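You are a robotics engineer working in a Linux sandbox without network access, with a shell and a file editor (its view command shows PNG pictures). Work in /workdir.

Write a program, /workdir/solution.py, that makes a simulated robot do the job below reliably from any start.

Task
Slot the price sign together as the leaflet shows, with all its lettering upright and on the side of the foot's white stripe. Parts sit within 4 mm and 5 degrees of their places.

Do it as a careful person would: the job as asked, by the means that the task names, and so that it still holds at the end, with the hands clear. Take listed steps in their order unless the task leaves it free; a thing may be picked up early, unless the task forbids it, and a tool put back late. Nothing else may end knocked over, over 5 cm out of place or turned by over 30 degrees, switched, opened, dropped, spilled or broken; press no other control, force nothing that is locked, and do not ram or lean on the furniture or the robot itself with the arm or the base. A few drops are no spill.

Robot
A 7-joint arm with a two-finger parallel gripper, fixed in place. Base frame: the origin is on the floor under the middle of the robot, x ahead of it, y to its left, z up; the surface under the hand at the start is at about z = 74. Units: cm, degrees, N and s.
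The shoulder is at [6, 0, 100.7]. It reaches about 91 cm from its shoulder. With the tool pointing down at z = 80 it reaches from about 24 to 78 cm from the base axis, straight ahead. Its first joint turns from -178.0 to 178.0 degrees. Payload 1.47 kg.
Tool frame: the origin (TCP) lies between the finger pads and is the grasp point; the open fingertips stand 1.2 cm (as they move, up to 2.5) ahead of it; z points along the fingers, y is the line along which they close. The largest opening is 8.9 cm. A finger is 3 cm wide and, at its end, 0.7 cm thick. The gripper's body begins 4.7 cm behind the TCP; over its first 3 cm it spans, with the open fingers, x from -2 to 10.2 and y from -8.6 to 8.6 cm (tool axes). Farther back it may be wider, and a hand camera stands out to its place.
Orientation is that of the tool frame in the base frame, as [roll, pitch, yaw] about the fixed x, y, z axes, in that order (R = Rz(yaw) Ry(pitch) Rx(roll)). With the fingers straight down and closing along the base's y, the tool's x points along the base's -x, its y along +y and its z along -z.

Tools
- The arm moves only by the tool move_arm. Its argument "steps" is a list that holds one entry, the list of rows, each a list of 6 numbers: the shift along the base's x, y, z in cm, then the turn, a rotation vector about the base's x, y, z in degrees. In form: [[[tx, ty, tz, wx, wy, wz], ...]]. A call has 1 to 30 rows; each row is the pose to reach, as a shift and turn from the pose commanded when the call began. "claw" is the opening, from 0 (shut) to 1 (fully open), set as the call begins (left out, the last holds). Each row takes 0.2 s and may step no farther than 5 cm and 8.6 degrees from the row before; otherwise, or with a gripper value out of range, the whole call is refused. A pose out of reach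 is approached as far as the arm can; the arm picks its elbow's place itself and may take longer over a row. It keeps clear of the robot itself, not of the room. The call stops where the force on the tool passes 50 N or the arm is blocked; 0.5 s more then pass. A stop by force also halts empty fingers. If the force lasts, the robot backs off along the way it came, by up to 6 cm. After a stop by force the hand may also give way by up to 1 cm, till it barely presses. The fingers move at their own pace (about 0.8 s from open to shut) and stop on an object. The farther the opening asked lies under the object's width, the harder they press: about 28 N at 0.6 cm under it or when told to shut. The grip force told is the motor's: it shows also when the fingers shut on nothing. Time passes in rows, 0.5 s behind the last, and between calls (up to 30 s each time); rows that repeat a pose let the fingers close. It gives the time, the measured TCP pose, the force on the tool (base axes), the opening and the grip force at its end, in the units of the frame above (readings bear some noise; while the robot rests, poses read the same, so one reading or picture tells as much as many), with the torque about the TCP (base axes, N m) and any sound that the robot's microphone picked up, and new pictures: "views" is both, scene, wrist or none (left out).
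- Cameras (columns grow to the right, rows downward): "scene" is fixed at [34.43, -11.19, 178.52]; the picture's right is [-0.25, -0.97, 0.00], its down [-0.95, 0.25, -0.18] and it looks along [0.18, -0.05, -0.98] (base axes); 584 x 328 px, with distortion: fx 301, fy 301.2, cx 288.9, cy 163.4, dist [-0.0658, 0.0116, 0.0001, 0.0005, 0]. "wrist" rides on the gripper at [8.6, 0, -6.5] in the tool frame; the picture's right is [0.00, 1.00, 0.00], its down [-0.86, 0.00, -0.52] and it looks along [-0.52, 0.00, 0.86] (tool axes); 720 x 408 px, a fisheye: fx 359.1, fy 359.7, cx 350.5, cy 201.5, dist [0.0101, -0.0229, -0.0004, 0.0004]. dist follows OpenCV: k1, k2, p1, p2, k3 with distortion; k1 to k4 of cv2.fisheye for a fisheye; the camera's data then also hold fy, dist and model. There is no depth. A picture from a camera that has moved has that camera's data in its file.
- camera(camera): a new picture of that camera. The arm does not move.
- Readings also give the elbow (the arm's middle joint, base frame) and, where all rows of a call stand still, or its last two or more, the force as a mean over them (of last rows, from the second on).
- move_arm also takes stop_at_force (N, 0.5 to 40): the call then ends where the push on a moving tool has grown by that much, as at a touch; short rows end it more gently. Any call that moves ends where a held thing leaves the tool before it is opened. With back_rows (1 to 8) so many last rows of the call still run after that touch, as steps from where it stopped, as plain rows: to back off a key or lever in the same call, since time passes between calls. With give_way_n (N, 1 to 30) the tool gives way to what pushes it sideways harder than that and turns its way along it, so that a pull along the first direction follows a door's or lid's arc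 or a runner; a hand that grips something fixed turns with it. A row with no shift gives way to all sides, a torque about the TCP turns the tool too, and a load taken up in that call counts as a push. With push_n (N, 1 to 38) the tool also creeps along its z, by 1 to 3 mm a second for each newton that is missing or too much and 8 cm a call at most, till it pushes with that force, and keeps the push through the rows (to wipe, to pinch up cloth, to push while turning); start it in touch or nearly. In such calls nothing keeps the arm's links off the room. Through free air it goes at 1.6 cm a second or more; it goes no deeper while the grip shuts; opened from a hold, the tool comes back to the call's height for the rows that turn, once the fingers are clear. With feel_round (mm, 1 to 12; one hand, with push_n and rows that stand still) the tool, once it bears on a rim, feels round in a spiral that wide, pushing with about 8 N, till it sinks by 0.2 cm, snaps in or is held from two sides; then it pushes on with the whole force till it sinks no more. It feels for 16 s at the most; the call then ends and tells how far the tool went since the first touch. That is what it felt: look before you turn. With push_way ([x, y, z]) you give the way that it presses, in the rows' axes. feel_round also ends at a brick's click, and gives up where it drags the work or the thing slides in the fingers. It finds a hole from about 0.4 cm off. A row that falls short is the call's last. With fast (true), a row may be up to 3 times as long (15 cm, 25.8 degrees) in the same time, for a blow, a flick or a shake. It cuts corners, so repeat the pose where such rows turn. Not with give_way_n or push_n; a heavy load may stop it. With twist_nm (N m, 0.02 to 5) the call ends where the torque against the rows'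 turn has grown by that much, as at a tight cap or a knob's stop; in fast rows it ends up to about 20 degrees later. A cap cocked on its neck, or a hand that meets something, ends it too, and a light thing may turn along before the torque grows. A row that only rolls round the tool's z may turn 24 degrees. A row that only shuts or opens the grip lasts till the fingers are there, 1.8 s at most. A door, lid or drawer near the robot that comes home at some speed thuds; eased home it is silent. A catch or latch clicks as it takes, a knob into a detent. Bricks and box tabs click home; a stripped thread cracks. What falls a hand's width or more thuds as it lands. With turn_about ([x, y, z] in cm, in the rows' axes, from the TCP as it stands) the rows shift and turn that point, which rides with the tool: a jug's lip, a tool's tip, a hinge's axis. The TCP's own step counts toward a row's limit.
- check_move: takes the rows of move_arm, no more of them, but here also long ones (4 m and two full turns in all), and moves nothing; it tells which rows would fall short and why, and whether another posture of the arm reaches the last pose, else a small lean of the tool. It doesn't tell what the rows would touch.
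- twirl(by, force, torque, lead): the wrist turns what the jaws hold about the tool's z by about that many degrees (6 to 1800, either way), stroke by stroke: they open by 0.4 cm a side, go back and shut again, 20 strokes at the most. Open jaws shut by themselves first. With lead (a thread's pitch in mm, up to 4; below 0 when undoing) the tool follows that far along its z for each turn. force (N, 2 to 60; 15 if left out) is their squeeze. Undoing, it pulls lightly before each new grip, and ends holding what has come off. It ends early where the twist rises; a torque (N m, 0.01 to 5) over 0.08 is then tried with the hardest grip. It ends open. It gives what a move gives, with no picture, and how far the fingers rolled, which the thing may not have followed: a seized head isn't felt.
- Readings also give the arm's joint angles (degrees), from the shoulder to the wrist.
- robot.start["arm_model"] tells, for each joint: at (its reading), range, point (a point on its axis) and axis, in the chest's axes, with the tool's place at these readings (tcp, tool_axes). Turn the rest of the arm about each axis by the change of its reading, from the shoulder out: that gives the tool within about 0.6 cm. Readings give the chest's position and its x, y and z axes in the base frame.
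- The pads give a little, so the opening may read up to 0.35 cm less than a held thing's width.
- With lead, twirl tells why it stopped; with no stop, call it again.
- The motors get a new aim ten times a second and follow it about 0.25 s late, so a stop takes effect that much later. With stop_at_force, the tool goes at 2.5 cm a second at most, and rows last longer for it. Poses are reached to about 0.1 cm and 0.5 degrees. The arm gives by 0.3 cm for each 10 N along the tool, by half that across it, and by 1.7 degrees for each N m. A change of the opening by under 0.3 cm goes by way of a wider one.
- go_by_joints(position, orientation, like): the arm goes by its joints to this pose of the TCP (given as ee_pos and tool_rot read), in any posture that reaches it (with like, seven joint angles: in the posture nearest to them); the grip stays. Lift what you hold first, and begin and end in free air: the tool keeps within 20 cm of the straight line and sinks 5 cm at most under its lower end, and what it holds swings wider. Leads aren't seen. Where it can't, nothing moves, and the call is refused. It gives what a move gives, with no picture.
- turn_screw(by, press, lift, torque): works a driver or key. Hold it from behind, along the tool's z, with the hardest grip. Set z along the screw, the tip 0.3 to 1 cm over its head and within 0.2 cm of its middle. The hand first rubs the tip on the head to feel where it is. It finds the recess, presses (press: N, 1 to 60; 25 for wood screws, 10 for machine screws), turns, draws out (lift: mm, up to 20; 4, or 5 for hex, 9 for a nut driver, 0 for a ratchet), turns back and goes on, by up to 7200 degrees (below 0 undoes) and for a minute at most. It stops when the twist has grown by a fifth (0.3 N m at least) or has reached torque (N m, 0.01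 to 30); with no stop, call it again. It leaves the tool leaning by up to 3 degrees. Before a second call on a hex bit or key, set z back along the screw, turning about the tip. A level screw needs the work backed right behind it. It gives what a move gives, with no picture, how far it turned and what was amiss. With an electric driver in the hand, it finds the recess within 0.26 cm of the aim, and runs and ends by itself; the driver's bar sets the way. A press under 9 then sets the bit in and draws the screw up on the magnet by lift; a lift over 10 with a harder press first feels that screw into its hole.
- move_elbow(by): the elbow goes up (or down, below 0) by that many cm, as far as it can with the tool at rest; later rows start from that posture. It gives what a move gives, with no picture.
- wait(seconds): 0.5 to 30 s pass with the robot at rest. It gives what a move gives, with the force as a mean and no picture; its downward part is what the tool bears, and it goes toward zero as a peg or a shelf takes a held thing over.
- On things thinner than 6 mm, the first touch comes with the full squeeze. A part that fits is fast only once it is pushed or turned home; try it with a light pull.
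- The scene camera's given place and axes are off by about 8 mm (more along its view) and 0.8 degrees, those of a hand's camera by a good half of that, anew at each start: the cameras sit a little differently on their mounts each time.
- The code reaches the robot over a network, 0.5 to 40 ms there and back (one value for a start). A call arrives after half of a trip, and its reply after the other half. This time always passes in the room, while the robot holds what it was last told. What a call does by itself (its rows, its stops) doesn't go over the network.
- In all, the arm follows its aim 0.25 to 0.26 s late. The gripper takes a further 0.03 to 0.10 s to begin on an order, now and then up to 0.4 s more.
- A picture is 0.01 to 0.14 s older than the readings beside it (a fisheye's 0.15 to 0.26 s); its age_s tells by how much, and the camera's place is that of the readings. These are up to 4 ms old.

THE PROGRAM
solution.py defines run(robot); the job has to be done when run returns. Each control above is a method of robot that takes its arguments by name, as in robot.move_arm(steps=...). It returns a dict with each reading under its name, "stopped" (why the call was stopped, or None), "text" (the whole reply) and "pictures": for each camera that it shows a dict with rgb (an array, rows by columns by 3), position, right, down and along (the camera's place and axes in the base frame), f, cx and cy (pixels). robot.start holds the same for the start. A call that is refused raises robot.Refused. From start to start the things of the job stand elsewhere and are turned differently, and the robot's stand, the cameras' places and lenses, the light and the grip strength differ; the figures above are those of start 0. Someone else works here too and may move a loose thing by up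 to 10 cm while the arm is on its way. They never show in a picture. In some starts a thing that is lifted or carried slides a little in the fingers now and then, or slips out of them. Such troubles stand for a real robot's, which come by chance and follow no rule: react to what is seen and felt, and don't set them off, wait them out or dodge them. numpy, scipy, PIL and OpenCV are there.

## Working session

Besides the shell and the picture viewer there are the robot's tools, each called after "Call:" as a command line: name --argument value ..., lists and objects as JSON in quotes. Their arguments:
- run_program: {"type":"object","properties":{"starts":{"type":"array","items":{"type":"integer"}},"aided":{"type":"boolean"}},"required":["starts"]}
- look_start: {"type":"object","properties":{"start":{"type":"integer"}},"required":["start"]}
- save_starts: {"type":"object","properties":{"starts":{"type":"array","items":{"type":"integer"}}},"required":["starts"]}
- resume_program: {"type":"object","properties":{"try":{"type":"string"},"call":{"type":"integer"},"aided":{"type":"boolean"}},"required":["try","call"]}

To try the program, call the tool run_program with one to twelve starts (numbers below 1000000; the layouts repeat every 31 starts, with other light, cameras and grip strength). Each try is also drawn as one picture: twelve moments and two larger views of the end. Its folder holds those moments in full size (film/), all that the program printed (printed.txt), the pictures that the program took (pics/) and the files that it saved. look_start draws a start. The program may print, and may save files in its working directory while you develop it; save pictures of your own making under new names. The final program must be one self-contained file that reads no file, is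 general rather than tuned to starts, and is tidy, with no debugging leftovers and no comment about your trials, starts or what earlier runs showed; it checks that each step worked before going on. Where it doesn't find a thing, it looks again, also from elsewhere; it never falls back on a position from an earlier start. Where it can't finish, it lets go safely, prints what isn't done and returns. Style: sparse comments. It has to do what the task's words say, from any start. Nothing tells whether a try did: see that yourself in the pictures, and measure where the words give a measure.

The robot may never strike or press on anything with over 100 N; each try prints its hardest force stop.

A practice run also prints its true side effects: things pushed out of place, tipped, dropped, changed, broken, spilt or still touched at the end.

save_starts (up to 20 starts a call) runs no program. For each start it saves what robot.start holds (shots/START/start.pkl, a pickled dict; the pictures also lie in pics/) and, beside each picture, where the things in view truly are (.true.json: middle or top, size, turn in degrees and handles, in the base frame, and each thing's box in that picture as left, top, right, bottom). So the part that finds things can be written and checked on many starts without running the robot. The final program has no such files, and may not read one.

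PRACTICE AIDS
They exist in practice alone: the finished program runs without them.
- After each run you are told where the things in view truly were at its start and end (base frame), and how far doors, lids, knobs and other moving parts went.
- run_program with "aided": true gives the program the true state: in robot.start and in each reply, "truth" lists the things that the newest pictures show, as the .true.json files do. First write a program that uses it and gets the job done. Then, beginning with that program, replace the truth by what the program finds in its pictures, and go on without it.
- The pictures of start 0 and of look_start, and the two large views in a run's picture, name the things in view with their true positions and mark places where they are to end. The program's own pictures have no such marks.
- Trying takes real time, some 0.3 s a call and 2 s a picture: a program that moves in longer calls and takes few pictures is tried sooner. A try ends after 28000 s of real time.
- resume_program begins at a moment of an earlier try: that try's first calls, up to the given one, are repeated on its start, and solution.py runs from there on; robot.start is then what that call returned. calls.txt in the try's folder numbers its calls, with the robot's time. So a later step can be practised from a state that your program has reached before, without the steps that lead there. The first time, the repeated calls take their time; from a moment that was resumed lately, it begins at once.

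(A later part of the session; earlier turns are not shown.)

```bash
cd /workdir; for s in 30 33 22 2 5 13 8 43; do echo "== $s"; grep ">>" runs/027_start$s/trace.txt | cut -c1-200; done; tail -60 runs/027_start43/trace.txt | cut -c1-220
```

```text
== 30
>> test drops [{'name': np.str_('upright'), 'where': np.str_('way'), 'skip': 1, 'last': None}, {'name': np.str_('red price slat'), 'where': np.str_('lift'), 'skip': 0, 'last': None}]
>> TEST DROP upright way
>> Trouble: the arm was stopped: the held thing left the tool; the commanded pose is now the measured one
>> TEST DROP red price slat lift
>> Trouble: the arm was stopped: the held thing left the tool; the commanded pose is now the measured one
>> Trouble: the red price slat is not to be found
>> Trouble: the red price slat is not to be found
>> Trouble: the red price slat is not to be found
>> Trouble: the red price slat is not to be found
>> Trouble: the red price slat is not to be found
>> Trouble: the red price slat is not to be found
>> Trouble: the red price slat is not to be found
>> Not done: the red price slat is not to be found. Missing from the sign: red price slat, yellow name slat, yellow price slat, header.
== 33
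>> test drops [{'name': np.str_('upright'), 'where': np.str_('lift'), 'skip': 1, 'last': None}, {'name': np.str_('header'), 'where': np.str_('lift'), 'skip': 0, 'last': None}]
>> TEST DROP upright lift
>> Trouble: the arm was stopped: the held thing left the tool; the commanded pose is now the measured one
>> Trouble: the arm was stopped: the held thing left the tool; the commanded pose is now the measured one
>> Trouble: the arm was stopped: stopped in row 6: the held thing left the tool; the commanded pose is now the measured one
>> Trouble: the yellow name slat has slid too far
>> TEST DROP header lift
>> Trouble: the arm was stopped: the held thing left the tool; the commanded pose is now the measured one
>> Trouble: the fingers did not get the header squarely
== 22
>> test drops [{'name': np.str_('upright'), 'where': np.str_('end'), 'skip': 2, 'last': None}, {'name': np.str_('yellow name slat'), 'where': np.str_('way'), 'skip': 0, 'last': None}]
>> TEST DROP upright end
>> Trouble: the arm was stopped: the held thing left the tool; the commanded pose is now the measured one
>> TEST DROP yellow name slat way
>> Trouble: the arm was stopped: the held thing left the tool; the commanded pose is now the measured one
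== 2
>> test drops [{'name': np.str_('upright'), 'where': np.str_('lift'), 'skip': 2, 'last': None}, {'name': np.str_('yellow name slat'), 'where': np.str_('lift'), 'skip': 0, 'last': None}]
>> Trouble: the fingers did not get the upright squarely
>> TEST DROP upright lift
>> Trouble: the arm was stopped: the held thing left the tool; the commanded pose is now the measured one
>> Trouble: the red name slat has slid too far
>> TEST DROP yellow name slat lift
>> Trouble: the arm was stopped: the held thing left the tool; the commanded pose is now the measured one
== 5
>> test drops [{'name': np.str_('upright'), 'where': np.str_('way'), 'skip': 1, 'last': None}, {'name': np.str_('blue price slat'), 'where': np.str_('end'), 'skip': 0, 'last': None}]
>> TEST DROP upright way
>> Trouble: the arm was stopped: the held thing left the tool; the commanded pose is now the measured one
>> Trouble: the upright would not go in
>> TEST DROP blue price slat end
>> Trouble: the arm was stopped: the held thing left the tool; the commanded pose is now the measured one
== 13
>> test drops [{'name': np.str_('upright'), 'where': np.str_('way'), 'skip': 0, 'last': None}, {'name': np.str_('blue price slat'), 'where': np.str_('lift'), 'skip': 0, 'last': None}]
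>> TEST DROP upright way
>> Trouble: the arm was stopped: the held thing left the tool; the commanded pose is now the measured one
>> TEST DROP blue price slat lift
>> Trouble: the arm was stopped: the held thing left the tool; the commanded pose is now the measured one
>> Trouble: the fingers did not get the blue price slat squarely
>> Trouble: the arm was stopped: stopped in row 1: the held thing left the tool; the commanded pose is now the measured one
== 8
>> test drops [{'name': np.str_('upright'), 'where': np.str_('way'), 'skip': 1, 'last': None}, {'name': np.str_('blue name slat'), 'where': np.str_('lift'), 'skip': 0, 'last': None}]
>> TEST DROP upright way
>> Trouble: the arm was stopped: the held thing left the tool; the commanded pose is now the measured one
>> Trouble: the arm was stopped: stopped in row 6: the held thing left the tool; the commanded pose is now the measured one
>> Trouble: the arm was stopped: the held thing left the tool; the commanded pose is now the measured one
>> Trouble: the upright is out of reach
>> TEST DROP blue name slat lift
>> Trouble: the arm was stopped: the held thing left the tool; the commanded pose is now the measured one
== 43
>> test drops [{'name': np.str_('upright'), 'where': np.str_('lift'), 'skip': 2, 'last': None}, {'name': np.str_('yellow price slat'), 'where': np.str_('way'), 'skip': 0, 'last': None}]
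>> TEST DROP upright lift
>> Trouble: the arm was stopped: the held thing left the tool; the commanded pose is now the measured one
>> Trouble: the arm was stopped: stopped in row 6: the held thing left the tool; the commanded pose is now the measured one
>> TEST DROP yellow price slat way
>> Trouble: the arm was stopped: the held thing left the tool; the commanded pose is now the measured one
>> Trouble: the arm was stopped: stopped in row 6: the held thing left the tool; the commanded pose is now the measured one
>> Trouble: the hand met something on its way down
>> Trouble: the hand met something on its way down
>> Trouble: the hand met something on its way down
>> Trouble: the hand met something on its way down
>> Trouble: the hand met something on its way down
>> Trouble: the hand met something on its way down
>> Trouble: the hand met something on its way down
>> Not done: the hand met something on its way down. Missing from the sign: header.
read header 0.9061397 0.2019575
survey [('foot', (array([66.35, -9.71, 75.33]), 105)), ('blue nam', (array([ 67.32, -13.33,  79.03]), 105)), ('blue pri', (array([64.34, -2.23, 79.03]), 105)), ('red name', (array([ 67.32, -13.33,  83.63]), 105)), ('red 
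mount [ 0.13 -0.42  0.01] [-0.14  0.04 -0.27] 73.93390291019735
plan header 3.89 [-0.57  0.82 -0.  ] [ 0.7  -1.66  0.  ] [0. 0. 0.] 6.9000000000000075 [ 58.52  42.31 -60.08 121.58  28.89  76.37 149.49]
   #297 785.0 go_b [45.49, 1.28, 99.79] [162.5, 9.8, -72.6] [23, 1, -23, 108, 3, 89, 69] F [0.1, -0.3, -0.7] w 8.9   
   #298 786.6 go_b [42.36, 0.31, 100.53] [151.5, -15.0, -117.4] [47, 8, -51, 103, 5, 103, 115] F [0.7, 0.2, 0.6] w 8.9   
   #299 788.2 go_b [39.94, 0.06, 97.73] [-179.9, -34.9, -172.9] [76, 22, -84, 110, 11, 101, 158] F [0.5, 0.0, 0.7] w 8.9   
   #300 794.1 move [39.83, -0.01, 84.87] [-179.9, -34.9, -172.8] [65, 33, -70, 120, 20, 84, 153] F [0.38, 0.02, -0.02] w 6.9 PIC  
hover [-0.07  0.04  0.  ] 0.05826791877231887
   #301 796.1 move [39.84, 0.04, 81.11] [-179.9, -35.0, -172.4] [62, 37, -65, 121, 24, 80, 151] F [-0.1, 0.3, 0.7] w 6.9   
   #302 798.2 move [39.84, 0.03, 77.02] [-179.9, -35.1, -172.5] [58, 42, -59, 121, 28, 76, 149] F [0.3, -0.2, -0.6] w 6.9   
   #303 799.5 move [39.85, 0.06, 77.03] [-179.9, -35.1, -172.4] [58, 41, -59, 121, 28, 76, 149] F [0.16, -0.08, -0.09] w 4.48 PIC  
held header [ 0.03  0.07 -0.05] 56 0.96 0.90
   #304 800.5 move [39.84, 0.1, 78.55] [-179.9, -35.0, -172.4] [59, 40, -61, 121, 26, 77, 150] F [-0.1, 0.5, -2.8] w 4.48   
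   #305 803.2 move [39.87, 0.1, 99.05] [-179.9, -35.1, -172.4] [77, 20, -84, 108, 9, 103, 159] F [-0.1, 0.0, -4.0] w 4.48   
   #306 805.2 go_b [44.17, -0.05, 106.25] [136.0, -1.0, -119.4] [21, 19, -39, 83, 21, 124, 104] F [-0.5, 0.0, -2.3] w 4.48   
   #307 806.5 go_b [45.89, -2.19, 110.77] [140.1, 31.9, -102.2] [-5, 21, -16, 73, 28, 131, 76] F [0.6, -0.5, -3.2] w 4.48   
   #308 807.8 go_b [46.84, -5.44, 110.74] [-179.8, 54.9, -60.1] [-30, 20, 4, 77, 33, 126, 43] F [-0.3, -0.2, -2.9] w 4.48   
   #309 813.5 move [46.89, -5.41, 99.16] [-179.0, 54.8, -58.9] [-28, 22, 3, 92, 29, 111, 33] F [0.6, -0.6, 0.6] w 4.48 PIC stopped in row 4: the force on the tool changed by as much a 
>> Trouble: the hand met something on its way down
   #310 814.4 move [46.85, -5.44, 99.14] [180.0, 54.9, -60.0] [-28, 22, 3, 92, 29, 111, 34] F [0.63, 0.26, -0.03] w 4.48   
   #311 821.2 move [46.91, -5.74, 110.81] [179.6, 55.0, -60.3] [-29, 21, 3, 75, 33, 127, 43] F [0.6, 0.0, -3.1] w 4.48   
   #312 822.2 go_b [50.01, -13.56, 110.65] [179.4, 54.9, -90.2] [-41, 18, 2, 82, 42, 114, 56] F [-0.2, -0.2, -2.2] w 4.48   
   #313 828.0 move [50.21, -13.53, 99.09] [179.5, 55.0, -90.3] [-39, 21, 1, 95, 40, 101, 46] F [0.6, 0.1, -0.4] w 4.48 PIC stopped in row 4: the force on the tool changed by as much a 
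>> Trouble: the hand met something on its way down
   #314 828.9 move [50.2, -13.55, 99.09] [179.6, 55.1, -90.4] [-39, 21, 1, 95, 40, 101, 46] F [-0.28, 0.53, -0.09] w 4.48   
   #315 835.9 move [50.12, -13.72, 110.53] [179.3, 54.9, -90.6] [-40, 18, 1, 82, 43, 114, 56] F [0.0, -0.3, -2.5] w 4.48   
   #316 836.6 go_b [49.99, -13.67, 110.65] [179.6, 54.9, -90.4] [-40, 17, 1, 82, 43, 114, 56] F [0.3, -0.6, -3.1] w 4.48   
   #317 842.4 move [49.81, -13.65, 99.1] [179.5, 55.0, -90.4] [-38, 20, 0, 96, 40, 101, 45] F [0.6, 0.9, -0.1] w 4.48 PIC stopped in row 4: the force on the tool changed by as much a 
>> Trouble: the hand met something on its way down
   #318 843.3 move [49.81, -13.66, 99.1] [179.5, 55.0, -90.4] [-38, 20, 0, 96, 40, 101, 45] F [-0.49, 0.28, -0.05] w 4.48   
   #319 849.3 move [49.96, -13.47, 110.65] [179.9, 54.8, -90.1] [-39, 17, 0, 83, 43, 113, 56] F [-0.3, -0.4, -3.2] w 4.48   
   #320 850.1 go_b [50.02, -13.69, 110.63] [-179.9, 54.8, -90.0] [-39, 17, 0, 82, 43, 114, 55] F [0.9, -0.5, -2.7] w 4.48   
   #321 855.2 move [50.06, -13.6, 100.68] [-180.0, 54.9, -90.0] [-38, 20, 0, 94, 41, 103, 46] F [-0.9, -0.2, -2.0] w 4.48 PIC stopped in row 3: the force on the tool changed by as much a 
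>> Trouble: the hand met something on its way down
   #322 856.1 move [49.96, -13.64, 100.73] [-179.9, 54.8, -90.0] [-38, 19, 0, 94, 41, 103, 46] F [0.11, 0.57, -2.47] w 4.48   
   #323 863.3 move [49.98, -13.76, 110.92] [179.9, 54.8, -90.1] [-39, 17, 0, 82, 43, 114, 56] F [1.1, -1.0, -2.5] w 4.48   
   #324 864.0 go_b [49.98, -13.61, 110.68] [-179.9, 54.8, -89.9] [-39, 17, 0, 82, 43, 114, 55] F [-0.9, 0.9, -2.6] w 4.48   
   #325 869.2 move [50.29, -13.63, 100.65] [-179.9, 54.9, -89.9] [-39, 20, 1, 94, 40, 102, 47] F [-1.3, 0.4, 0.1] w 4.51 PIC stopped in row 3: the force on the tool changed by as much a 
>> Trouble: the hand met something on its way down
   #326 870.1 move [50.28, -13.63, 100.67] [-179.9, 54.8, -90.0] [-39, 20, 1, 94, 40, 102, 47] F [0.18, -0.05, -1.51] w 4.51   
   #327 876.7 move [49.98, -13.74, 110.56] [179.9, 54.8, -90.1] [-40, 17, 1, 82, 43, 113, 56] F [-1.0, -0.7, -3.0] w 4.51   
   #328 877.4 go_b [50.05, -13.6, 110.65] [-179.9, 54.8, -89.9] [-40, 17, 1, 82, 43, 113, 56] F [0.6, 0.1, -2.4] w 4.51   
   #329 882.6 move [50.0, -13.57, 100.67] [-179.8, 55.0, -89.8] [-39, 19, 0, 95, 40, 102, 46] F [0.2, 0.3, 0.2] w 4.51 PIC stopped in row 3: the force on the tool changed by as much a 
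>> Trouble: the hand met something on its way down
   #330 883.5 move [49.94, -13.46, 100.67] [-179.7, 54.8, -89.8] [-39, 19, 0, 95, 40, 102, 46] F [0.07, 0.0, 0.04] w 4.51   
   #331 890.3 move [49.95, -13.73, 110.59] [-180.0, 54.8, -90.0] [-40, 17, 0, 82, 43, 114, 55] F [0.3, -0.6, -2.6] w 4.51   
   #332 891.1 go_b [50.05, -13.6, 110.63] [-179.9, 54.8, -89.9] [-40, 17, 0, 82, 43, 113, 56] F [0.2, -0.1, -2.6] w 4.51   
   #333 896.2 move [50.04, -13.63, 100.67] [-179.8, 55.0, -89.8] [-38, 20, 0, 94, 41, 103, 46] F [-0.6, 0.3, 0.6] w 4.51 PIC stopped in row 3: the force on the tool changed by as much a 
>> Trouble: the hand met something on its way down
   #334 897.1 move [50.04, -13.62, 100.67] [-179.8, 55.0, -89.9] [-38, 20, 0, 94, 41, 102, 46] F [0.05, 0.02, 0.16] w 4.51   
   #335 904.0 move [50.02, -13.68, 110.61] [-180.0, 54.8, -90.0] [-39, 17, 0, 82, 43, 114, 55] F [0.2, 0.3, -2.8] w 4.51   
   #336 904.8 go_b [50.04, -13.67, 110.66] [-179.9, 54.8, -89.9] [-39, 17, 0, 82, 43, 114, 55] F [0.0, 0.2, -3.1] w 4.51   
   #337 910.0 move [50.1, -13.52, 100.67] [-179.9, 54.9, -89.9] [-37, 19, -1, 94, 41, 103, 46] F [0.3, -0.8, -1.8] w 4.51 PIC stopped in row 3: the force on the tool changed by as much a 
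   #338 910.9 move [50.1, -13.54, 100.71] [-179.9, 54.8, -89.9] [-37, 19, -1, 94, 41, 103, 46] F [-0.41, 0.28, -2.57] w 4.51   
   #339 918.1 move [50.03, -13.6, 110.66] [-179.9, 54.8, -90.0] [-38, 17, -1, 82, 43, 114, 55] F [0.0, -0.1, -3.1] w 4.49   
   #340 918.9 go_b [50.04, -13.59, 110.68] [-179.9, 54.8, -90.0] [-38, 17, -1, 82, 43, 114, 55] F [-0.2, -0.3, -2.6] w 4.49   
   #341 924.1 move [50.1, -13.61, 100.67] [180.0, 55.0, -89.8] [-39, 20, 1, 94, 40, 102, 46] F [1.3, 0.3, -0.4] w 4.52 PIC stopped in row 3: the force on the tool changed by as much a 
   #342 925.2 move [50.01, -13.61, 110.49] [179.9, 55.0, -90.0] [-40, 18, 1, 82, 43, 114, 56] F [0.0, -0.1, -3.0] w 4.52   
>> Not done: the hand met something on its way down. Missing from the sign: header.
```

```bash
cd /workdir; grep -n "TEST DROP red" runs/027_start30/trace.txt; awk '/TEST DROP red/{f=1} f{print; if(++n>70) exit}' runs/027_start30/trace.txt | cut -c1-200; cat src/c_search.py
```

```text
273:>> TEST DROP red price slat lift
>> TEST DROP red price slat lift
   #175 452.8 move [77.53, 3.26, 85.83] [173.6, 2.8, 75.3] [6, 54, -4, 54, -1, 65, -71] F [-0.02, 0.07, 0.01] w 0.01  the held thing left the tool; the commanded pose is now the  
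>> Trouble: the arm was stopped: the held thing left the tool; the commanded pose is now the measured one
   #176 453.8 move [77.53, 3.26, 85.83] [173.6, 2.8, 75.3] [6, 54, -4, 54, -1, 65, -71] F [0.05, -0.4, 0.1] w 0.01   
   #177 455.9 move [73.29, 2.98, 98.38] [173.3, 2.8, 75.3] [6, 38, -4, 61, -2, 74, -71] F [0.2, 0.2, -0.1] w 8.89   
   #178 459.3 go_b [55.96, 13.97, 108.01] [180.0, -30.7, 0.1] [16, -13, 2, 123, -13, 40, 26] F [0.2, 0.0, -0.6] w 8.89   
   #179 460.5 move [55.97, 13.97, 108.01] [180.0, -30.7, 0.1] [16, -13, 2, 123, -13, 40, 26] F [-0.28, 0.09, -0.09] w 8.89 PIC  
   #180 463.6 go_b [53.98, -33.98, 107.98] [-179.8, -30.9, 0.0] [-29, 3, -12, 103, 26, 52, -54] F [-0.3, -0.7, 0.3] w 8.89   
   #181 464.9 move [53.97, -33.89, 107.99] [-179.8, -30.9, 0.0] [-29, 3, -12, 103, 26, 52, -54] F [-0.15, 0.0, -0.36] w 8.89 PIC  
   #182 468.7 go_b [54.97, -27.44, 99.48] [180.0, 0.0, -89.8] [-23, 17, -7, 90, 2, 72, 59] F [-0.6, -0.9, 0.0] w 8.89   
   #183 469.9 move [54.98, -27.42, 99.49] [180.0, -0.1, -89.8] [-23, 17, -7, 90, 2, 72, 59] F [-0.12, -0.11, -0.18] w 8.89 PIC  
   #184 473.2 go_b [47.01, 1.95, 99.46] [179.9, -0.1, 70.1] [3, -12, 0, 125, 0, 66, -67] F [-0.4, 0.3, -0.6] w 8.89   
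   #185 474.3 move [47.03, 1.91, 99.47] [179.9, -0.1, 70.0] [3, -12, 0, 125, 0, 66, -67] F [0.09, -0.01, -0.18] w 8.89 PIC  
trace of red price slat [77.6  -2.8  78.96]
   #186 479.6 go_b [69.81, -18.1, 98.91] [179.8, -63.1, 63.1] [-42, 43, 13, 69, 54, 81, -110] F [0.6, -0.3, -0.2] w 8.89   
   #187 480.7 move [69.76, -18.12, 98.9] [179.9, -63.2, 63.0] [-42, 43, 13, 69, 54, 81, -110] F [0.19, -0.08, -0.27] w 8.89 PIC  
   #188 483.4 go_b [69.3, -8.98, 99.87] [163.3, -36.1, 91.4] [-31, 29, 14, 81, 34, 69, -117] F [0.0, -0.1, -0.2] w 8.89   
   #189 484.5 go_b [68.09, -1.15, 99.14] [157.8, -6.7, 115.4] [-19, 17, 15, 97, 15, 50, -127] F [-0.2, 0.1, -0.1] w 8.89   
   #190 485.7 move [68.08, -1.17, 99.09] [157.9, -6.8, 115.3] [-19, 17, 15, 97, 15, 50, -127] F [0.01, 0.03, -0.14] w 8.89 PIC  
   #191 487.7 go_b [71.38, 4.56, 99.16] [158.0, -6.7, 75.3] [7, 19, -3, 96, 0, 41, -69] F [0.2, 0.3, 0.1] w 8.89   
   #192 488.9 move [71.37, 4.57, 99.15] [158.0, -6.7, 75.4] [6, 19, -3, 96, 0, 41, -69] F [0.12, 0.1, -0.35] w 8.89 PIC  
survey [('foot', (array([ 55.69, -18.3 ,  75.36]), 179)), ('blue nam', (array([ 59.44, -18.39,  79.06]), 179)), ('blue pri', (array([ 47.94, -18.13,  79.06]), 179)), ('red name', (array([ 59.44, -18.3
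mount [-0.1   0.4  -1.27] [ 0.44  0.16 -0.13] 73.96407086033221
   #193 497.9 go_b [56.53, -25.43, 98.44] [-179.8, 0.9, -83.0] [-21, 18, -7, 90, 3, 71, 54] F [-0.6, -1.1, -0.5] w 8.89   
   #194 499.0 move [56.54, -25.41, 98.44] [-179.9, 0.9, -82.9] [-21, 18, -7, 90, 3, 71, 54] F [0.24, -0.15, 0.05] w 8.89 PIC  
   #195 503.6 go_b [48.5, -19.18, 98.42] [179.9, 1.1, -173.3] [-17, -1, -6, 116, 0, 64, 148] F [-0.1, -0.2, -0.9] w 8.89   
   #196 504.7 move [48.53, -19.17, 98.45] [179.9, 1.1, -173.2] [-17, -1, -6, 116, 0, 64, 148] F [0.01, 0.1, -0.31] w 8.89 PIC  
   #197 511.2 go_b [54.85, -11.21, 98.47] [179.8, 1.0, 96.7] [-13, 4, 1, 108, -1, 66, -108] F [-1.4, 0.0, -0.9] w 8.89   
   #198 512.3 move [54.82, -11.12, 98.47] [179.8, 1.1, 96.6] [-13, 4, 1, 108, -1, 66, -108] F [0.07, 0.32, -0.18] w 8.89 PIC  
   #199 514.7 go_b [58.02, -18.03, 97.63] [-180.0, -11.1, 6.9] [-21, 7, 0, 108, 6, 53, -31] F [0.4, -0.6, -0.6] w 8.89   
   #200 515.8 move [58.02, -18.01, 97.65] [179.9, -11.2, 7.0] [-21, 7, 0, 108, 6, 53, -31] F [0.07, 0.21, -0.1] w 8.89 PIC  
trace of red price slat [78.4  -5.6  76.96]
   #201 518.8 go_b [74.82, -15.67, 99.12] [-158.0, -6.5, -56.5] [-14, 33, -3, 74, 17, 54, 30] F [-0.9, -1.3, 0.3] w 8.89   
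   #202 519.9 move [74.79, -15.58, 98.76] [-158.0, -6.5, -56.4] [-14, 32, -3, 75, 17, 54, 30] F [0.01, -0.1, 0.14] w 8.89 PIC  
   #203 524.0 go_b [67.74, -6.61, 99.16] [-157.9, -6.4, -121.4] [38, 22, -46, 98, 0, 48, 116] F [-0.3, -0.3, -0.1] w 8.89   
   #204 525.1 move [67.77, -6.64, 98.72] [-157.9, -6.5, -121.3] [37, 22, -45, 98, 0, 48, 116] F [0.31, -0.34, 0.4] w 8.89 PIC  
   #205 526.5 go_b [69.73, 3.0, 99.67] [-165.6, -38.0, -94.9] [37, 33, -30, 80, -25, 68, 111] F [0.1, -0.3, 0.1] w 8.89   
   #206 527.8 go_b [71.86, 11.42, 98.67] [-179.9, -63.0, -69.2] [37, 45, -15, 67, -52, 81, 109] F [-0.6, 0.5, -0.2] w 8.89   
   #207 528.9 move [71.87, 11.45, 98.57] [-179.9, -62.9, -69.2] [37, 45, -15, 67, -52, 81, 109] F [-0.17, -0.06, -0.13] w 8.89 PIC  
survey [('foot', (array([ 55.69, -18.3 ,  75.36]), 179)), ('blue nam', (array([ 59.44, -18.39,  79.06]), 179)), ('blue pri', (array([ 47.94, -18.13,  79.06]), 179)), ('red name', (array([ 59.44, -18.3
mount [-0.1   0.4  -1.27] [ 0.44  0.16 -0.13] 73.96407086033221
   #208 536.3 go_b [41.13, 18.35, 101.73] [-180.0, -35.2, 29.8] [14, -40, 12, 156, 20, 28, -17] F [0.1, -0.1, -0.1] w 8.89   
   #209 537.5 move [41.03, 18.34, 101.72] [180.0, -35.1, 29.8] [14, -40, 12, 156, 20, 29, -17] F [-0.15, 0.11, 0.1] w 8.89 PIC  
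   #210 539.0 go_b [60.0, -10.17, 101.9] [-179.8, -30.8, -0.1] [-6, -5, -5, 125, 11, 29, -20] F [0.0, 0.1, -0.1] w 8.89   
   #211 540.1 move [59.94, -10.04, 102.05] [179.9, -30.9, 0.0] [-6, -5, -5, 126, 11, 29, -20] F [0.12, 0.21, 0.01] w 8.89 PIC  
   #212 541.7 go_b [39.38, -37.86, 101.74] [-179.7, -35.2, -40.2] [-46, -15, -2, 138, 13, 21, -19] F [-1.0, -0.5, 0.7] w 8.89   
   #213 542.8 move [39.41, -37.83, 101.72] [-179.9, -35.0, -40.0] [-46, -14, -2, 138, 12, 22, -19] F [0.09, 0.13, -0.02] w 8.89 PIC  
   #214 545.6 go_b [38.01, -2.45, 104.93] [179.9, -20.2, -69.8] [1, -36, 5, 138, -16, 73, 80] F [0.1, -0.7, -0.2] w 8.89   
   #215 546.7 move [38.02, -2.47, 104.93] [179.9, -20.1, -69.7] [1, -36, 5, 138, -16, 73, 80] F [-0.03, 0.24, 0.18] w 8.89 PIC  
trace of red price slat [81.6  -5.2  74.46]
   #216 550.1 go_b [73.11, -14.73, 99.83] [-157.8, -6.4, -81.0] [-17, 25, 5, 85, 0, 45, 66] F [-0.2, 1.0, -0.7] w 8.89   
   #217 552.0 move [73.12, -14.71, 99.72] [-157.8, -6.4, -81.0] [-17, 25, 5, 85, 0, 45, 66] F [-0.25, 0.01, -0.15] w 8.89 PIC  
   #218 555.1 go_b [68.99, -7.14, 99.75] [-157.7, -6.6, -120.8] [35, 24, -44, 94, 1, 50, 114] F [-0.2, -0.3, -0.1] w 8.89   
   #219 556.3 move [69.0, -7.03, 99.75] [-157.7, -6.7, -121.2] [35, 24, -44, 94, 1, 50, 115] F [-0.09, -0.16, -0.04] w 8.89 PIC  
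   #220 558.3 go_b [74.34, 12.77, 97.8] [-179.8, -62.9, -68.9] [38, 54, -19, 55, -47, 82, 105] F [-1.0, -0.2, 0.0] w 8.89   
   #221 559.4 move [74.54, 12.76, 97.81] [-179.7, -62.9, -69.0] [37, 54, -19, 54, -47, 82, 105] F [0.08, -0.22, 0.14] w 8.89 PIC  
survey [('foot', (array([ 55.69, -18.3 ,  75.36]), 179)), ('blue nam', (array([ 59.44, -18.39,  79.06]), 179)), ('blue pri', (array([ 47.94, -18.13,  79.06]), 179)), ('red name', (array([ 59.44, -18.3
mount [-0.1   0.4  -1.27] [ 0.44  0.16 -0.13] 73.96407086033221
   #222 565.6 go_b [55.96, 4.01, 114.01] [-179.8, -30.9, -89.9] [19, 11, 0, 78, -29, 99, 106] F [-0.2, -0.5, 0.5] w 8.89   
   #223 566.7 move [56.0, 3.99, 114.03] [-179.9, -30.9, -89.9] [19, 11, 0, 78, -29, 99, 106] F [-0.07, 0.16, 0.03] w 8.89 PIC  
   #224 570.4 go_b [47.24, -44.29, 104.48] [180.0, -25.0, -20.2] [-50, 8, 0, 101, 16, 49, -39] F [0.1, 0.5, 0.2] w 8.89   
   #225 571.5 move [47.28, -44.26, 104.51] [180.0, -25.0, -20.2] [-50, 8, 0, 101, 16, 49, -39] F [0.1, -0.06, -0.11] w 8.89 PIC  
   #226 574.6 go_b [48.24, 24.71, 104.46] [179.8, -25.1, 40.0] [27, -15, 1, 129, 7, 41, -15] F [-0.1, 0.7, -0.1] w 8.89   
   #227 576.5 move [48.13, 24.68, 104.47] [179.7, -25.1, 40.1] [27, -15, 1, 129, 7, 41, -15] F [0.23, 0.03, 0.21] w 8.89 PIC  
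trace of red price slat [74.8   2.4  83.96]
   #228 580.2 go_b [75.48, -5.17, 100.8] [-158.0, -6.5, -25.3] [-10, 37, 0, 63, 21, 68, 7] F [-0.1, -0.4, -0.6] w 8.89   
   #229 582.1 move [75.44, -5.25, 100.77] [-158.0, -6.5, -25.3] [-10, 37, 0, 63, 21, 68, 7] F [-0.14, -0.04, -0.12] w 8.89 PIC  
   #230 586.2 go_b [61.83, 7.98, 98.75] [-179.6, -62.9, -23.7] [14, 0, 1, 130, -100, 35, 123] F [0.0, -0.2, 0.0] w 8.89   
   #231 587.3 move [61.87, 7.94, 98.78] [-179.6, -62.9, -23.7] [14, 0, 1, 130, -100, 34, 122] F [-0.15, 0.09, -0.33] w 8.89 PIC  
   #232 589.3 go_b [68.44, 14.85, 98.8] [-180.0, -62.9, -63.3] [40, 37, -11, 79, -57, 79, 113] F [0.2, -0.8, -0.4] w 8.89   
   #233 590.5 move [68.44, 14.88, 98.8] [-180.0, -62.9, -63.2] [40, 37, -11, 79, -57, 79, 113] F [0.12, 0.02, 0.07] w 8.89 PIC  


CELL = 0.4
AREA_X, AREA_Y = np.arange(22, 90, CELL), np.arange(-76, 40, CELL)
ON_TABLE, ANY_WAY = (3, 3, 0, 0, 0, 6), (2, 2, 2, 8, 8, 8)
Face = namedtuple("Face", "contrast sharpness patch")


def footprint_map(views, colour, heights, boxes=()):
    """For each table cell, how well an upright column there shows the colour in all views."""
    cells = grid(AREA_X, AREA_Y)
    total, weight = np.full(len(cells), 3e-6), np.full(len(cells), 1e-5)
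    for view in views:
        columns = [np.c_[cells, np.full(len(cells), z)] for z in heights]
        trust = view.sees(columns[-1], boxes) / ((columns[-1] - view.pose[:3, 3]) ** 2).sum(1)
        total += trust * np.min([view.colour_at(colour, column) for column in columns], 0)
        weight += trust
    return (total / weight).reshape(len(AREA_X), -1).astype(np.float32)


def blank_out(chart, boxes, margin, value):
    for pose, half in boxes:
        corners = apply(pose, box_corners(np.array(half) + margin))
        cells = np.round((corners[:, 1::-1] - [AREA_Y[0], AREA_X[0]]) / CELL).astype(np.int32)
        cv2.fillConvexPoly(chart, cv2.convexHull(cells), value)


def rectangles(chart, half, count):
    """The best places (x, y, yaw) for a rectangle on the chart, with nothing like it just around."""
    size = int((norm(half) + 2) / CELL)
    offsets = grid(*[np.arange(-size, size + 1) * CELL] * 2)
    best, yaws = np.full(chart.shape, -1.0), np.zeros(chart.shape)
    for yaw in np.arange(0, 180, 3 if max(half) > 10 else 5):
        outside = (abs(offsets @ turn("z", yaw)[:2, :2]) - half).max(1).reshape(2 * size + 1, -1)
        inner, ring = np.clip(0.5 - outside / CELL, 0, 1), (outside > 0.6) & (outside < 1.6)
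        score = cv2.filter2D(chart, -1, (inner / inner.sum() - ring / ring.sum()).astype(np.float32))
        yaws[score > best] = yaw
        best = np.maximum(best, score)
    for _ in range(count):
        i, j = np.unravel_index(best.argmax(), best.shape)
        if best[i, j] < 0.2:
            return
        yield AREA_X[i], AREA_Y[j], yaws[i, j]
        cv2.circle(best, (int(j), int(i)), int(max(2.5, max(half) / 2) / CELL), -1.0, -1)


def search(views, shape, floor, taken):
    """Fits of the shape resting as it usually does at height floor, away from the boxes already taken."""
    extent = abs(shape.at_rest[:3, :3]) @ shape.half
    top = floor + 2 * extent[2]
    chart = footprint_map(views, shape.colour, (max(floor + 0.2, top - 2.9), top - 0.2))
    blank_out(chart, [(pose, half) for pose, half in taken if pose[2, 3] + half[2] > floor + 1.2], 0.3, 0.1)
    for x, y, yaw in rectangles(chart, extent[:2], 4):
        for along in (0, TENON, -TENON) if shape is UPRIGHT else (0,):
            pose = shift(x, y, floor + extent[2]) @ turn("z", yaw) @ shape.at_rest @ shift(z=along)
            fit = Fit([(shape, ALONE)], pose, views, ON_TABLE, 1.2, taken)
            yield fit
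            if fit.match > 0.65:
                break


class Traces:
    """What some views show of a colour over the free table that the known parts don't account for."""

    def __init__(self, views, colour, parts, free):
        self.views, self.images, self.table = views, [], views[0].camera.table
        borders = cv2.findContours(np.uint8(free), cv2.RETR_LIST, cv2.CHAIN_APPROX_NONE)[0]
        borders = [np.c_[AREA_X[cells[:, 0, 1]], AREA_Y[cells[:, 0, 0]], np.full(len(cells), self.table)]
                   for cells in borders if len(cells) > 60]
        for view in views:
            image = view.likeness(colour) - 0.5
            mask = cv2.fillPoly(np.zeros(image.shape, np.uint8), [np.int32(view.project(b)) for b in borders], 1)
            image = np.minimum(image, mask)
            known = [(apply(part.pose, part.shape.edges[:, 0]), part.shape.colour == colour) for part in parts]
            known += [(apply(pose, box_corners(half)), False) for pose, half in finger_boxes(view.tool, view.opening)[:4]]
            for points, alike in known:
                mask = np.zeros(image.shape, np.uint8)
                cv2.fillConvexPoly(mask, cv2.convexHull(view.project(points).astype(np.int32)), 1)
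                mask = cv2.dilate(mask, np.ones((5, 5), np.uint8)) > 0
                image[mask] = 0 if alike else np.maximum(image[mask], 0)
            image[[0, -1]] = image[:, [0, -1]] = 0
            self.images.append(image)

    def votes(self, points):
        return np.array([view.sample(image, view.project(points)) for view, image in zip(self.views, self.images)])

    def at(self, points):
        votes = self.votes(points)
        return votes.mean(0) + np.minimum(votes.min(0), 0)

    def places(self, part):
        """Where to look for the part: where it was, unless it has clearly gone, and where most of its colour shows."""
        if part.last_pose is not None and self.at(apply(part.last_pose, part.shape.edges[:, 0] * 0.9)).mean() > -0.05:
            yield part.last_pose[:3, 3]
        heights = self.table + np.array([0.5, 1.5, 3, 5, 7, 10, 14, 19])
        support = self.at(grid(AREA_X, AREA_Y, heights)).reshape(len(AREA_X), len(AREA_Y), -1)
        chart = cv2.GaussianBlur(np.interp(support.max(2), (0.09, 0.22), (0, 1)), (0, 0), 2 / CELL)
        for _ in range(3):
            i, j = np.unravel_index(chart.argmax(), chart.shape)
            if chart[i, j] < 0.08:
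                return
            yield np.array([AREA_X[i], AREA_Y[j], heights[support[i, j].argmax()]])
            cv2.circle(chart, (int(j), int(i)), int(10 / CELL), 0.0, -1)

    def guess(self, shape, point, random):
        """A pose near the point at which the shape's rim lies on the colour and its body covers it, in all views."""
        rim = shape.edges[random.choice(len(shape.edges), 60), 0]
        rim -= 0.15 * np.sign(rim)
        places = point + random.uniform(-1, 1, (100000, 3)) * (shape.half.max() + 5)
        places = places[places[:, 2] > self.table]
        support = self.at(places)
        sights = [(view.pose[:3, 3], place) for view, votes in zip(self.views, self.votes(places))
                  for place in places[(support > 0.05) & (votes > 0.25)][:25]]
        eyes, aims = np.reshape(sights, (-1, 2, 3)).transpose(1, 0, 2)
        places = places[np.argsort(-support)[:1500]]
        angles = np.c_[random.choice((0, 90), (len(places), 2)), random.uniform(0, 180, len(places))]
        turns = Rotation.from_euler("xyz", angles, degrees=True)
        for spread in np.geomspace(1, 0.04, 14):
            axes = turns.as_matrix()
            offsets = rim @ axes.transpose(0, 2, 1)
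            places[:, 2] = np.maximum(places[:, 2], self.table + 0.15 - offsets[..., 2].min(1))
            enter, leave = passage((eyes - places[:, None]) @ axes, (aims - eyes) @ axes, shape.corners.max(0) + 0.1)
            scores = self.at(places[:, None] + offsets).mean(1) + 0.7 * (enter < leave).sum(1) / (len(eyes) + 1)
            best = np.tile(np.argsort(-scores)[:50], 20)
            noise = random.normal(size=(len(best), 6)) * spread * (np.arange(len(best)) >= 50)[:, None]
            places = places[best] + 2 * noise[:, :3]
            turns = Rotation.from_rotvec(noise[:, 3:] * 2.5 / shape.half.max()) * turns[best]
        return shift(*places[0]) @ spin(turns[0].as_rotvec(degrees=True))


def see_face(view, shape, pose, boxes):
    """The middle of the face on the part's -y as this view shows it; None if it doesn't show it well."""
    width = min(7.0, shape.half[0] - 1.1)
    across, heights = np.linspace(-width, width, int(20 * width) + 1), np.linspace(-1.1, 1.1, 23)
    points = apply(pose, grid(across, [-shape.half[1] - 0.01], heights))
    middle = points.mean(0)
    along, up = view.project(middle + pose[:3, [0, 2]].T) - view.project(middle)
    sharpness = abs(along[0] * up[1] - along[1] * up[0]) / max(norm(along), norm(up))
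    if sharpness < 4.5 or view.sees(points, list(boxes) + [(pose, shape.half)]).mean() < 0.98:
        return None
    tone = view.sample(view.tones(), view.project(points))[:, 2].reshape(len(across), -1)
    patch = tone - np.median(tone, 0)
    return Face(np.percentile(abs(patch[:, 2:]), 96), sharpness, patch)


def resemblance(patch, other):
    return cv2.matchTemplate(np.ascontiguousarray(patch), other[5:-5, 3:-3], cv2.TM_CCOEFF_NORMED).max()
```

```bash
cd /workdir/dev; cat show.py | head -30; python show.py 027_start30 187,190,192,202,204,207 0.7
```

```text
from lib import *
d=sys.argv[1]; L=loadlog('../runs/'+d); ims=[]
for n in map(int,sys.argv[2].split(',')):
    im=L[n][2]['pictures']['wrist']['rgb'][...,::-1].copy(); cv2.putText(im,str(n),(5,25),0,.8,(0,255,255),2); ims.append(im)
mont(ims,2,'../v/a.png',float(sys.argv[3]) if len(sys.argv)>3 else 1)
```

View /workdir/v/a.png

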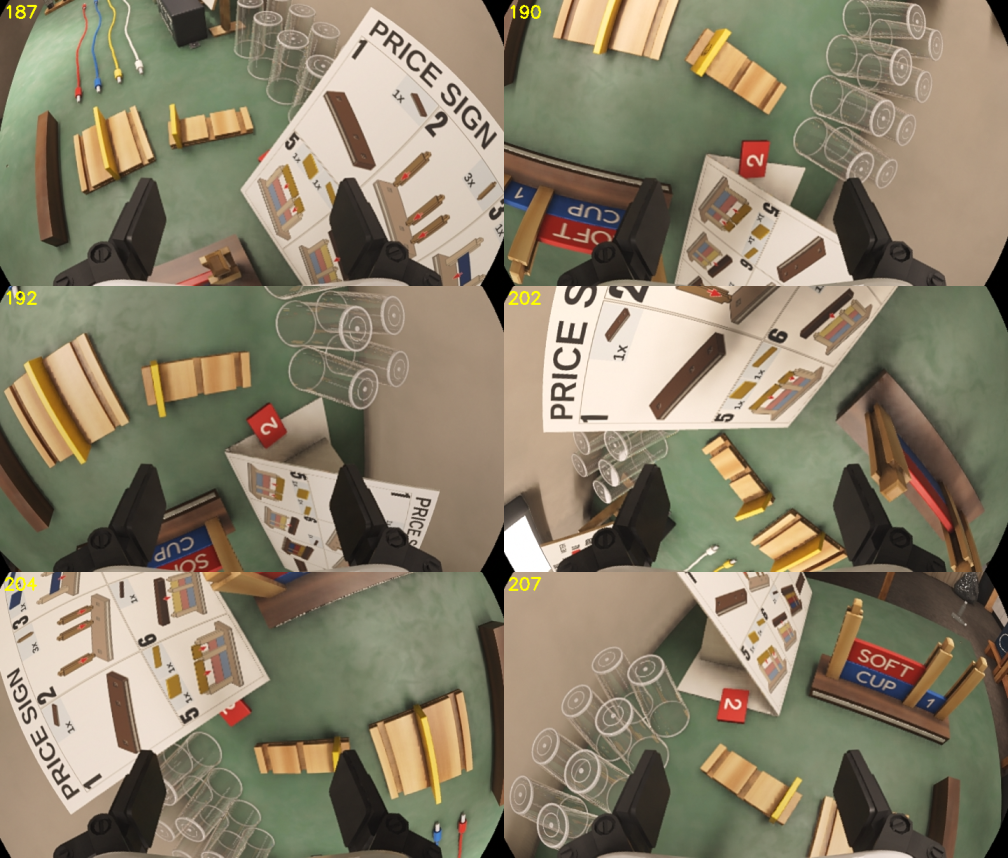

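```bash
cd /workdir; for s in 33 2; do echo "== $s"; grep -B14 "slid too far" runs/027_start$s/trace.txt | cut -c1-200; done; echo == 5; grep -B75 "would not go in" runs/027_start5/trace.txt | cut -c1-170
```

```text
== 33
plan yellow name slat 0.39 [-0.  0. -1.] [0.  0.  3.1] [0. 0. 0.] 3.2 [  1.83  18.45   3.23 123.43  -1.65  38.16  76.53]
   #258 715.1 go_b [54.96, 4.25, 97.3] [-179.8, 0.1, -70.5] [-1, 3, 6, 111, 0, 64, 75] F [0.6, 0.5, -0.1] w 8.86   
   #259 720.4 move [54.97, 4.33, 86.64] [-179.8, 0.1, -70.5] [-1, 11, 6, 120, -1, 48, 76] F [0.09, 0.02, -0.29] w 3.13 PIC  
hover [-0.02  0.01 -0.  ] 0.07325109992760172
   #260 723.2 move [54.9, 4.36, 84.02] [-179.8, 0.1, -70.5] [-1, 13, 6, 122, -1, 43, 76] F [0.0, 0.8, 0.1] w 3.13   
   #261 725.3 move [54.76, 4.44, 80.07] [-179.9, 0.1, -70.5] [0, 18, 5, 123, -2, 38, 77] F [-0.1, -0.4, 0.3] w 3.13   
   #262 726.6 move [54.76, 4.43, 80.07] [-179.9, 0.2, -70.5] [0, 18, 5, 123, -2, 38, 77] F [-0.16, 0.01, 0.11] w 0.79 PIC  
held yellow name slat [ 0.03 -0.01  0.05] 179 1.00 0.97
   #263 727.7 move [54.81, 4.3, 81.46] [-179.9, 0.1, -70.5] [0, 16, 5, 123, -2, 40, 77] F [0.1, 0.9, -0.9] w 0.79   
   #264 729.4 move [54.82, 4.1, 101.37] [-180.0, 0.1, -70.1] [0, 2, 5, 106, 0, 71, 75] F [0.2, 1.2, -0.9] w 0.79   
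   #265 733.7 go_b [59.6, -21.95, 101.46] [179.8, 0.2, 88.9] [-33, 20, 14, 82, -5, 76, -107] F [0.6, -0.2, -0.9] w 0.79   
   #266 734.9 move [59.56, -21.85, 101.29] [179.9, 0.2, 88.9] [-33, 20, 14, 83, -5, 76, -107] F [0.21, 0.21, -0.58] w 0.79 PIC  
held yellow name slat [ 4.57 -0.    0.48] 88 0.92 0.94
SLID [ 4.57 -0.    0.48]
>> Trouble: the yellow name slat has slid too far
== 2
plan red name slat 0.54 [-0.  0. -1.] [0.  0.  3.1] [0. 0. 0.] 3.2 [  0.18  10.36   2.91 135.36  -0.93  34.3   74.01]
   #177 497.8 go_b [49.68, 2.42, 97.28] [179.9, -0.1, -69.9] [0, -6, 2, 122, 0, 63, 73] F [-0.7, 0.2, -0.4] w 8.89   
   #178 503.0 move [49.57, 2.63, 86.68] [179.9, -0.1, -70.1] [0, 1, 2, 132, 0, 45, 73] F [0.09, -0.24, -0.18] w 3.2 PIC  
hover [0.04 0.1  0.  ] 0.09755866580655767
   #179 505.1 move [49.73, 2.61, 84.04] [179.9, -0.1, -70.1] [0, 5, 2, 133, 0, 41, 73] F [1.1, 0.2, 0.4] w 3.2   
   #180 507.2 move [49.8, 2.58, 80.02] [179.9, -0.1, -70.1] [0, 10, 2, 134, -1, 34, 74] F [0.2, 0.6, 0.2] w 3.2   
   #181 508.5 move [49.79, 2.58, 80.02] [179.8, -0.1, -70.2] [0, 10, 2, 134, -1, 34, 74] F [-0.1, 0.09, 0.09] w 0.79 PIC  
held red name slat [2.61 0.02 0.9 ] 115 0.82 0.79
   #182 517.9 move [49.82, 2.56, 81.48] [179.9, -0.1, -70.1] [0, 8, 2, 134, 0, 37, 74] F [0.5, -0.3, -0.1] w 0.79   
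   #183 519.5 move [49.52, 2.53, 101.19] [179.7, 0.0, -70.1] [0, -7, 2, 117, 0, 70, 73] F [-0.5, 0.3, -1.3] w 0.79   
   #184 523.8 go_b [59.54, -21.7, 101.43] [179.7, 0.1, 88.9] [-32, 20, 13, 83, -4, 76, -107] F [-0.5, 0.1, 0.1] w 0.79   
   #185 524.9 move [59.44, -21.65, 101.19] [179.7, 0.1, 88.8] [-32, 20, 13, 84, -4, 76, -107] F [-0.27, 0.0, -0.48] w 0.79 PIC  
held red name slat [ 4.1  -0.02 -0.21] 85 0.83 0.98
SLID [ 4.1  -0.   -0.21]
>> Trouble: the red name slat has slid too far
== 5
   #196 561.2 move [51.58, -16.05, 86.57] [180.0, 45.1, 179.9] [-10, 1, -7, 140, 115, 14, 50] F [0.6, -0.7, 0.3] w 2.41  stopped in row 2: the force on the tool changed b
lower [-0.06 -0.02  1.97] [ 0.6 -0.7  0.3] True
   #197 562.5 move [51.59, -16.05, 86.57] [180.0, 45.1, 180.0] [-10, 1, -7, 140, 115, 14, 51] F [0.16, 0.11, 4.8] w 2.41   
  push [0.16 0.11 4.8 ]
   #198 563.5 move [51.55, -15.99, 86.58] [-179.8, 45.0, 180.0] [-10, 1, -7, 140, 116, 13, 50] F [1.3, -1.0, 2.3] w 2.41   
   #199 564.6 move [51.51, -15.95, 86.56] [-179.8, 45.0, 180.0] [-10, 1, -7, 140, 116, 13, 50] F [1.22, -1.04, 2.56] w 2.41 PIC  
held upright [ 0.01  0.03 -0.02] 91 0.99 1.00
   #200 566.4 move [51.56, -16.01, 87.35] [179.9, 44.7, 179.9] [-10, 0, -6, 141, 111, 13, 55] F [-0.06, 0.1, -0.54] w 2.41   
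   #201 567.2 move [51.53, -16.01, 88.1] [179.9, 44.7, 179.9] [-10, 0, -6, 141, 108, 12, 58] F [-0.5, 0.0, 0.0] w 2.41   
   #202 568.9 move [44.01, -15.94, 89.39] [179.9, 44.7, 179.9] [-12, -17, -8, 156, 98, 12, 64] F [-0.84, -0.13, -0.26] w 2.41 PIC  
held upright [-0.02  0.01  0.01] 97 0.98 1.00
sign [ 0.01 -0.01  0.    0.    0.   -0.12] 313 0.75 0.95
   #203 571.3 move [51.95, -16.45, 87.18] [179.9, 44.7, 179.9] [-11, 1, -6, 140, 111, 13, 55] F [0.0, 0.1, -0.9] w 2.41   
   #204 572.4 move [51.95, -16.42, 87.15] [180.0, 44.7, 179.9] [-11, 1, -6, 140, 111, 13, 55] F [-0.7, -0.3, 0.1] w 2.41  stopped in row 3: the force on the tool changed 
lower [-0.08  0.02  2.55] [-0.7 -0.3  0.1] True
   #205 573.8 move [52.09, -16.45, 87.08] [180.0, 45.0, 179.9] [-11, 1, -6, 140, 112, 13, 54] F [-1.24, 0.47, 5.29] w 2.41   
  push [-1.24  0.47  5.29]
   #206 574.7 move [52.07, -16.4, 87.09] [-179.8, 45.0, -180.0] [-10, 1, -6, 140, 113, 13, 53] F [0.0, -0.6, 3.2] w 2.41   
   #207 575.8 move [52.04, -16.41, 87.08] [-179.7, 45.1, -179.9] [-11, 1, -6, 140, 113, 13, 53] F [-0.3, -0.9, -0.1] w 2.41  stopped in row 3: the force on the tool chang
lower [0.01 0.03 2.48] [-0.3 -0.9 -0.1] True
   #208 577.1 move [52.04, -16.44, 87.11] [-179.9, 45.0, 179.7] [-10, 1, -6, 140, 113, 13, 53] F [-0.98, 0.17, 5.19] w 2.41   
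  push [-0.98  0.17  5.19]
   #209 578.1 move [52.02, -16.43, 87.11] [-179.9, 45.1, 179.7] [-10, 1, -6, 140, 113, 13, 53] F [1.1, -0.7, 3.2] w 2.41   
   #210 579.2 move [51.97, -16.42, 87.1] [-179.9, 45.2, 179.6] [-10, 1, -6, 140, 114, 13, 52] F [-1.0, 0.1, -0.1] w 2.41  stopped in row 3: the force on the tool changed 
lower [-0.06  0.02  2.5 ] [-1.   0.1 -0.1] True
   #211 580.5 move [51.99, -16.42, 87.1] [-179.8, 45.1, 179.7] [-10, 1, -6, 140, 113, 13, 53] F [-0.28, 0.04, 4.51] w 2.41   
  push [-0.28  0.04  4.51]
   #212 581.5 move [51.99, -16.42, 87.1] [-179.8, 45.0, 179.7] [-10, 1, -6, 140, 113, 13, 53] F [1.2, 0.7, 2.8] w 2.41   
   #213 582.5 move [51.97, -16.42, 87.11] [-179.9, 45.0, 179.7] [-10, 1, -6, 140, 113, 13, 53] F [-0.9, 0.5, 0.9] w 2.41  stopped in row 2: the force on the tool changed 
lower [-0.06  0.02  2.51] [-0.9  0.5  0.9] True
   #214 583.8 move [52.01, -16.43, 87.1] [-179.9, 45.0, 179.6] [-10, 1, -6, 140, 113, 13, 53] F [-1.68, 0.22, 5.47] w 2.41   
  push [-1.68  0.22  5.47]
   #215 584.7 move [51.86, -16.39, 87.12] [-179.9, 44.9, 179.6] [-10, 1, -6, 140, 113, 13, 53] F [-0.2, 0.5, 2.1] w 2.41   
   #216 585.9 move [51.86, -16.39, 87.12] [-179.9, 44.9, 179.6] [-10, 1, -6, 140, 113, 13, 53] F [0.26, -0.33, 2.46] w 2.41 PIC  
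held upright [ 0.    0.03 -0.  ] 96 1.00 1.00
   #217 587.7 move [51.84, -16.29, 87.9] [-180.0, 44.7, 179.6] [-10, 0, -6, 140, 109, 12, 57] F [0.17, 0.08, -0.59] w 2.41   
   #218 588.4 move [51.84, -16.27, 88.08] [-180.0, 44.7, 179.5] [-10, 0, -6, 140, 109, 12, 58] F [-0.4, 0.1, 0.3] w 2.41   
   #219 590.2 move [44.04, -16.05, 89.65] [-180.0, 44.7, 179.6] [-12, -17, -8, 156, 97, 12, 65] F [-0.54, 0.2, -0.45] w 2.41 PIC  
held upright [-0.03  0.01  0.02] 97 0.99 1.00
sign [ 0.01 -0.02  0.    0.   -0.    0.15] 317 0.79 0.96
   #220 592.5 move [51.98, -15.57, 87.15] [-180.0, 44.7, 179.6] [-10, 1, -5, 140, 114, 12, 53] F [0.7, -0.6, 0.0] w 2.41   
   #221 594.0 move [52.05, -15.58, 86.61] [-180.0, 44.7, 179.6] [-10, 2, -5, 140, 116, 12, 51] F [0.3, 0.8, 0.6] w 2.41  stopped in row 5: the force on the tool changed b
lower [-0.01  0.08  2.01] [0.3 0.8 0.6] True
   #222 595.4 move [52.07, -15.59, 86.6] [-180.0, 44.8, 179.6] [-10, 2, -5, 140, 116, 12, 51] F [-1.51, 0.31, 4.43] w 2.41   
  push [-1.51  0.31  4.43]
   #223 596.3 move [52.02, -15.63, 86.59] [179.7, 45.1, 179.4] [-10, 2, -6, 140, 117, 13, 50] F [1.1, 1.0, 2.2] w 2.41   
   #224 597.3 move [51.93, -15.67, 86.54] [179.8, 45.1, 179.3] [-10, 2, -6, 140, 117, 13, 50] F [-0.4, -0.6, 1.1] w 2.41  stopped in row 2: the force on the tool changed 
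lower [-0.13 -0.01  1.94] [-0.4 -0.6  1.1] True
   #225 598.6 move [52.02, -15.72, 86.47] [-179.7, 45.0, -179.9] [-11, 2, -6, 140, 117, 13, 50] F [-0.26, -1.02, 3.06] w 2.41   
  push [-0.26 -1.02  3.06]
   #226 599.5 move [52.03, -15.75, 86.47] [-179.9, 45.0, -180.0] [-11, 2, -6, 140, 116, 13, 50] F [-0.1, -1.1, 2.1] w 2.41   
   #227 600.5 move [52.06, -15.77, 86.41] [-180.0, 44.9, 179.9] [-11, 2, -6, 140, 116, 13, 50] F [0.8, -0.4, 0.6] w 2.41  stopped in row 2: the force on the tool changed 
lower [ 0.   -0.11  1.81] [ 0.8 -0.4  0.6] True
   #228 601.9 move [52.04, -15.75, 86.39] [-179.7, 45.2, -180.0] [-11, 2, -6, 140, 117, 13, 49] F [0.0, -1.18, 4.42] w 2.41   
  push [ 0.   -1.18  4.42]
   #229 602.8 move [52.06, -15.78, 86.38] [-179.9, 45.0, -180.0] [-11, 2, -6, 139, 116, 13, 50] F [1.0, -0.7, 2.6] w 2.41   
   #230 603.9 move [52.03, -15.84, 86.35] [-179.9, 45.3, 179.9] [-11, 2, -6, 140, 118, 14, 49] F [2.6, -1.3, 0.2] w 2.41  stopped in row 3: the force on the tool changed 
lower [-0.03 -0.18  1.75] [ 2.6 -1.3  0.2] True
   #231 605.2 move [52.02, -15.85, 86.32] [-179.9, 45.5, 179.9] [-11, 2, -6, 140, 118, 14, 48] F [1.08, -0.16, 4.42] w 2.41   
  push [ 1.08 -0.16  4.42]
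   #232 606.2 move [52.07, -15.82, 86.33] [-179.6, 45.2, -180.0] [-11, 2, -6, 139, 118, 13, 48] F [0.5, -0.9, 2.6] w 2.41   
   #233 607.2 move [52.08, -15.81, 86.29] [-179.5, 45.2, -179.9] [-11, 2, -6, 139, 118, 13, 48] F [1.5, -1.9, 0.1] w 2.41  stopped in row 3: the force on the tool changed
lower [ 0.02 -0.15  1.69] [ 1.5 -1.9  0.1] True
   #234 608.5 move [52.06, -15.81, 86.25] [-179.5, 45.4, -179.9] [-11, 2, -6, 139, 119, 13, 47] F [0.52, -2.14, 4.27] w 2.41   
  push [ 0.52 -2.14  4.27]
   #235 609.5 move [52.09, -15.85, 86.25] [-179.7, 45.2, 180.0] [-11, 2, -6, 139, 118, 13, 48] F [0.4, -0.4, 2.4] w 2.41   
   #236 610.5 move [52.07, -15.92, 86.08] [-179.7, 45.0, 179.9] [-11, 3, -6, 139, 118, 13, 48] F [1.5, -2.4, -2.2] w 2.41  stopped in row 3: the force on the tool changed
lower [ 0.01 -0.26  1.48] [ 1.5 -2.4 -2.2] True
   #237 611.9 move [52.1, -15.93, 85.88] [-179.8, 45.0, 179.9] [-11, 3, -6, 139, 118, 14, 48] F [0.17, -0.44, -0.36] w 2.41   
  push [ 0.17 -0.44 -0.36]
   #238 612.8 move [52.09, -15.92, 85.98] [-179.9, 45.0, 179.9] [-11, 3, -6, 139, 118, 14, 49] F [0.3, 0.7, 0.7] w 2.41   
   #239 613.9 move [52.09, -15.92, 85.98] [-179.9, 45.0, 179.9] [-11, 3, -6, 139, 118, 14, 49] F [-0.29, -0.03, -0.45] w 2.41 PIC  
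held upright [-0.02  0.02  0.03] 89 0.95 1.00
   #240 615.8 move [52.11, -15.95, 86.85] [-179.9, 45.0, 179.9] [-11, 2, -6, 140, 114, 13, 52] F [0.04, -0.28, -0.43] w 2.41   
   #241 616.5 move [52.14, -15.86, 88.1] [-179.9, 45.0, 179.9] [-10, 0, -5, 140, 110, 12, 57] F [0.5, -0.2, -0.4] w 2.41   
>> Trouble: the upright would not go in
```

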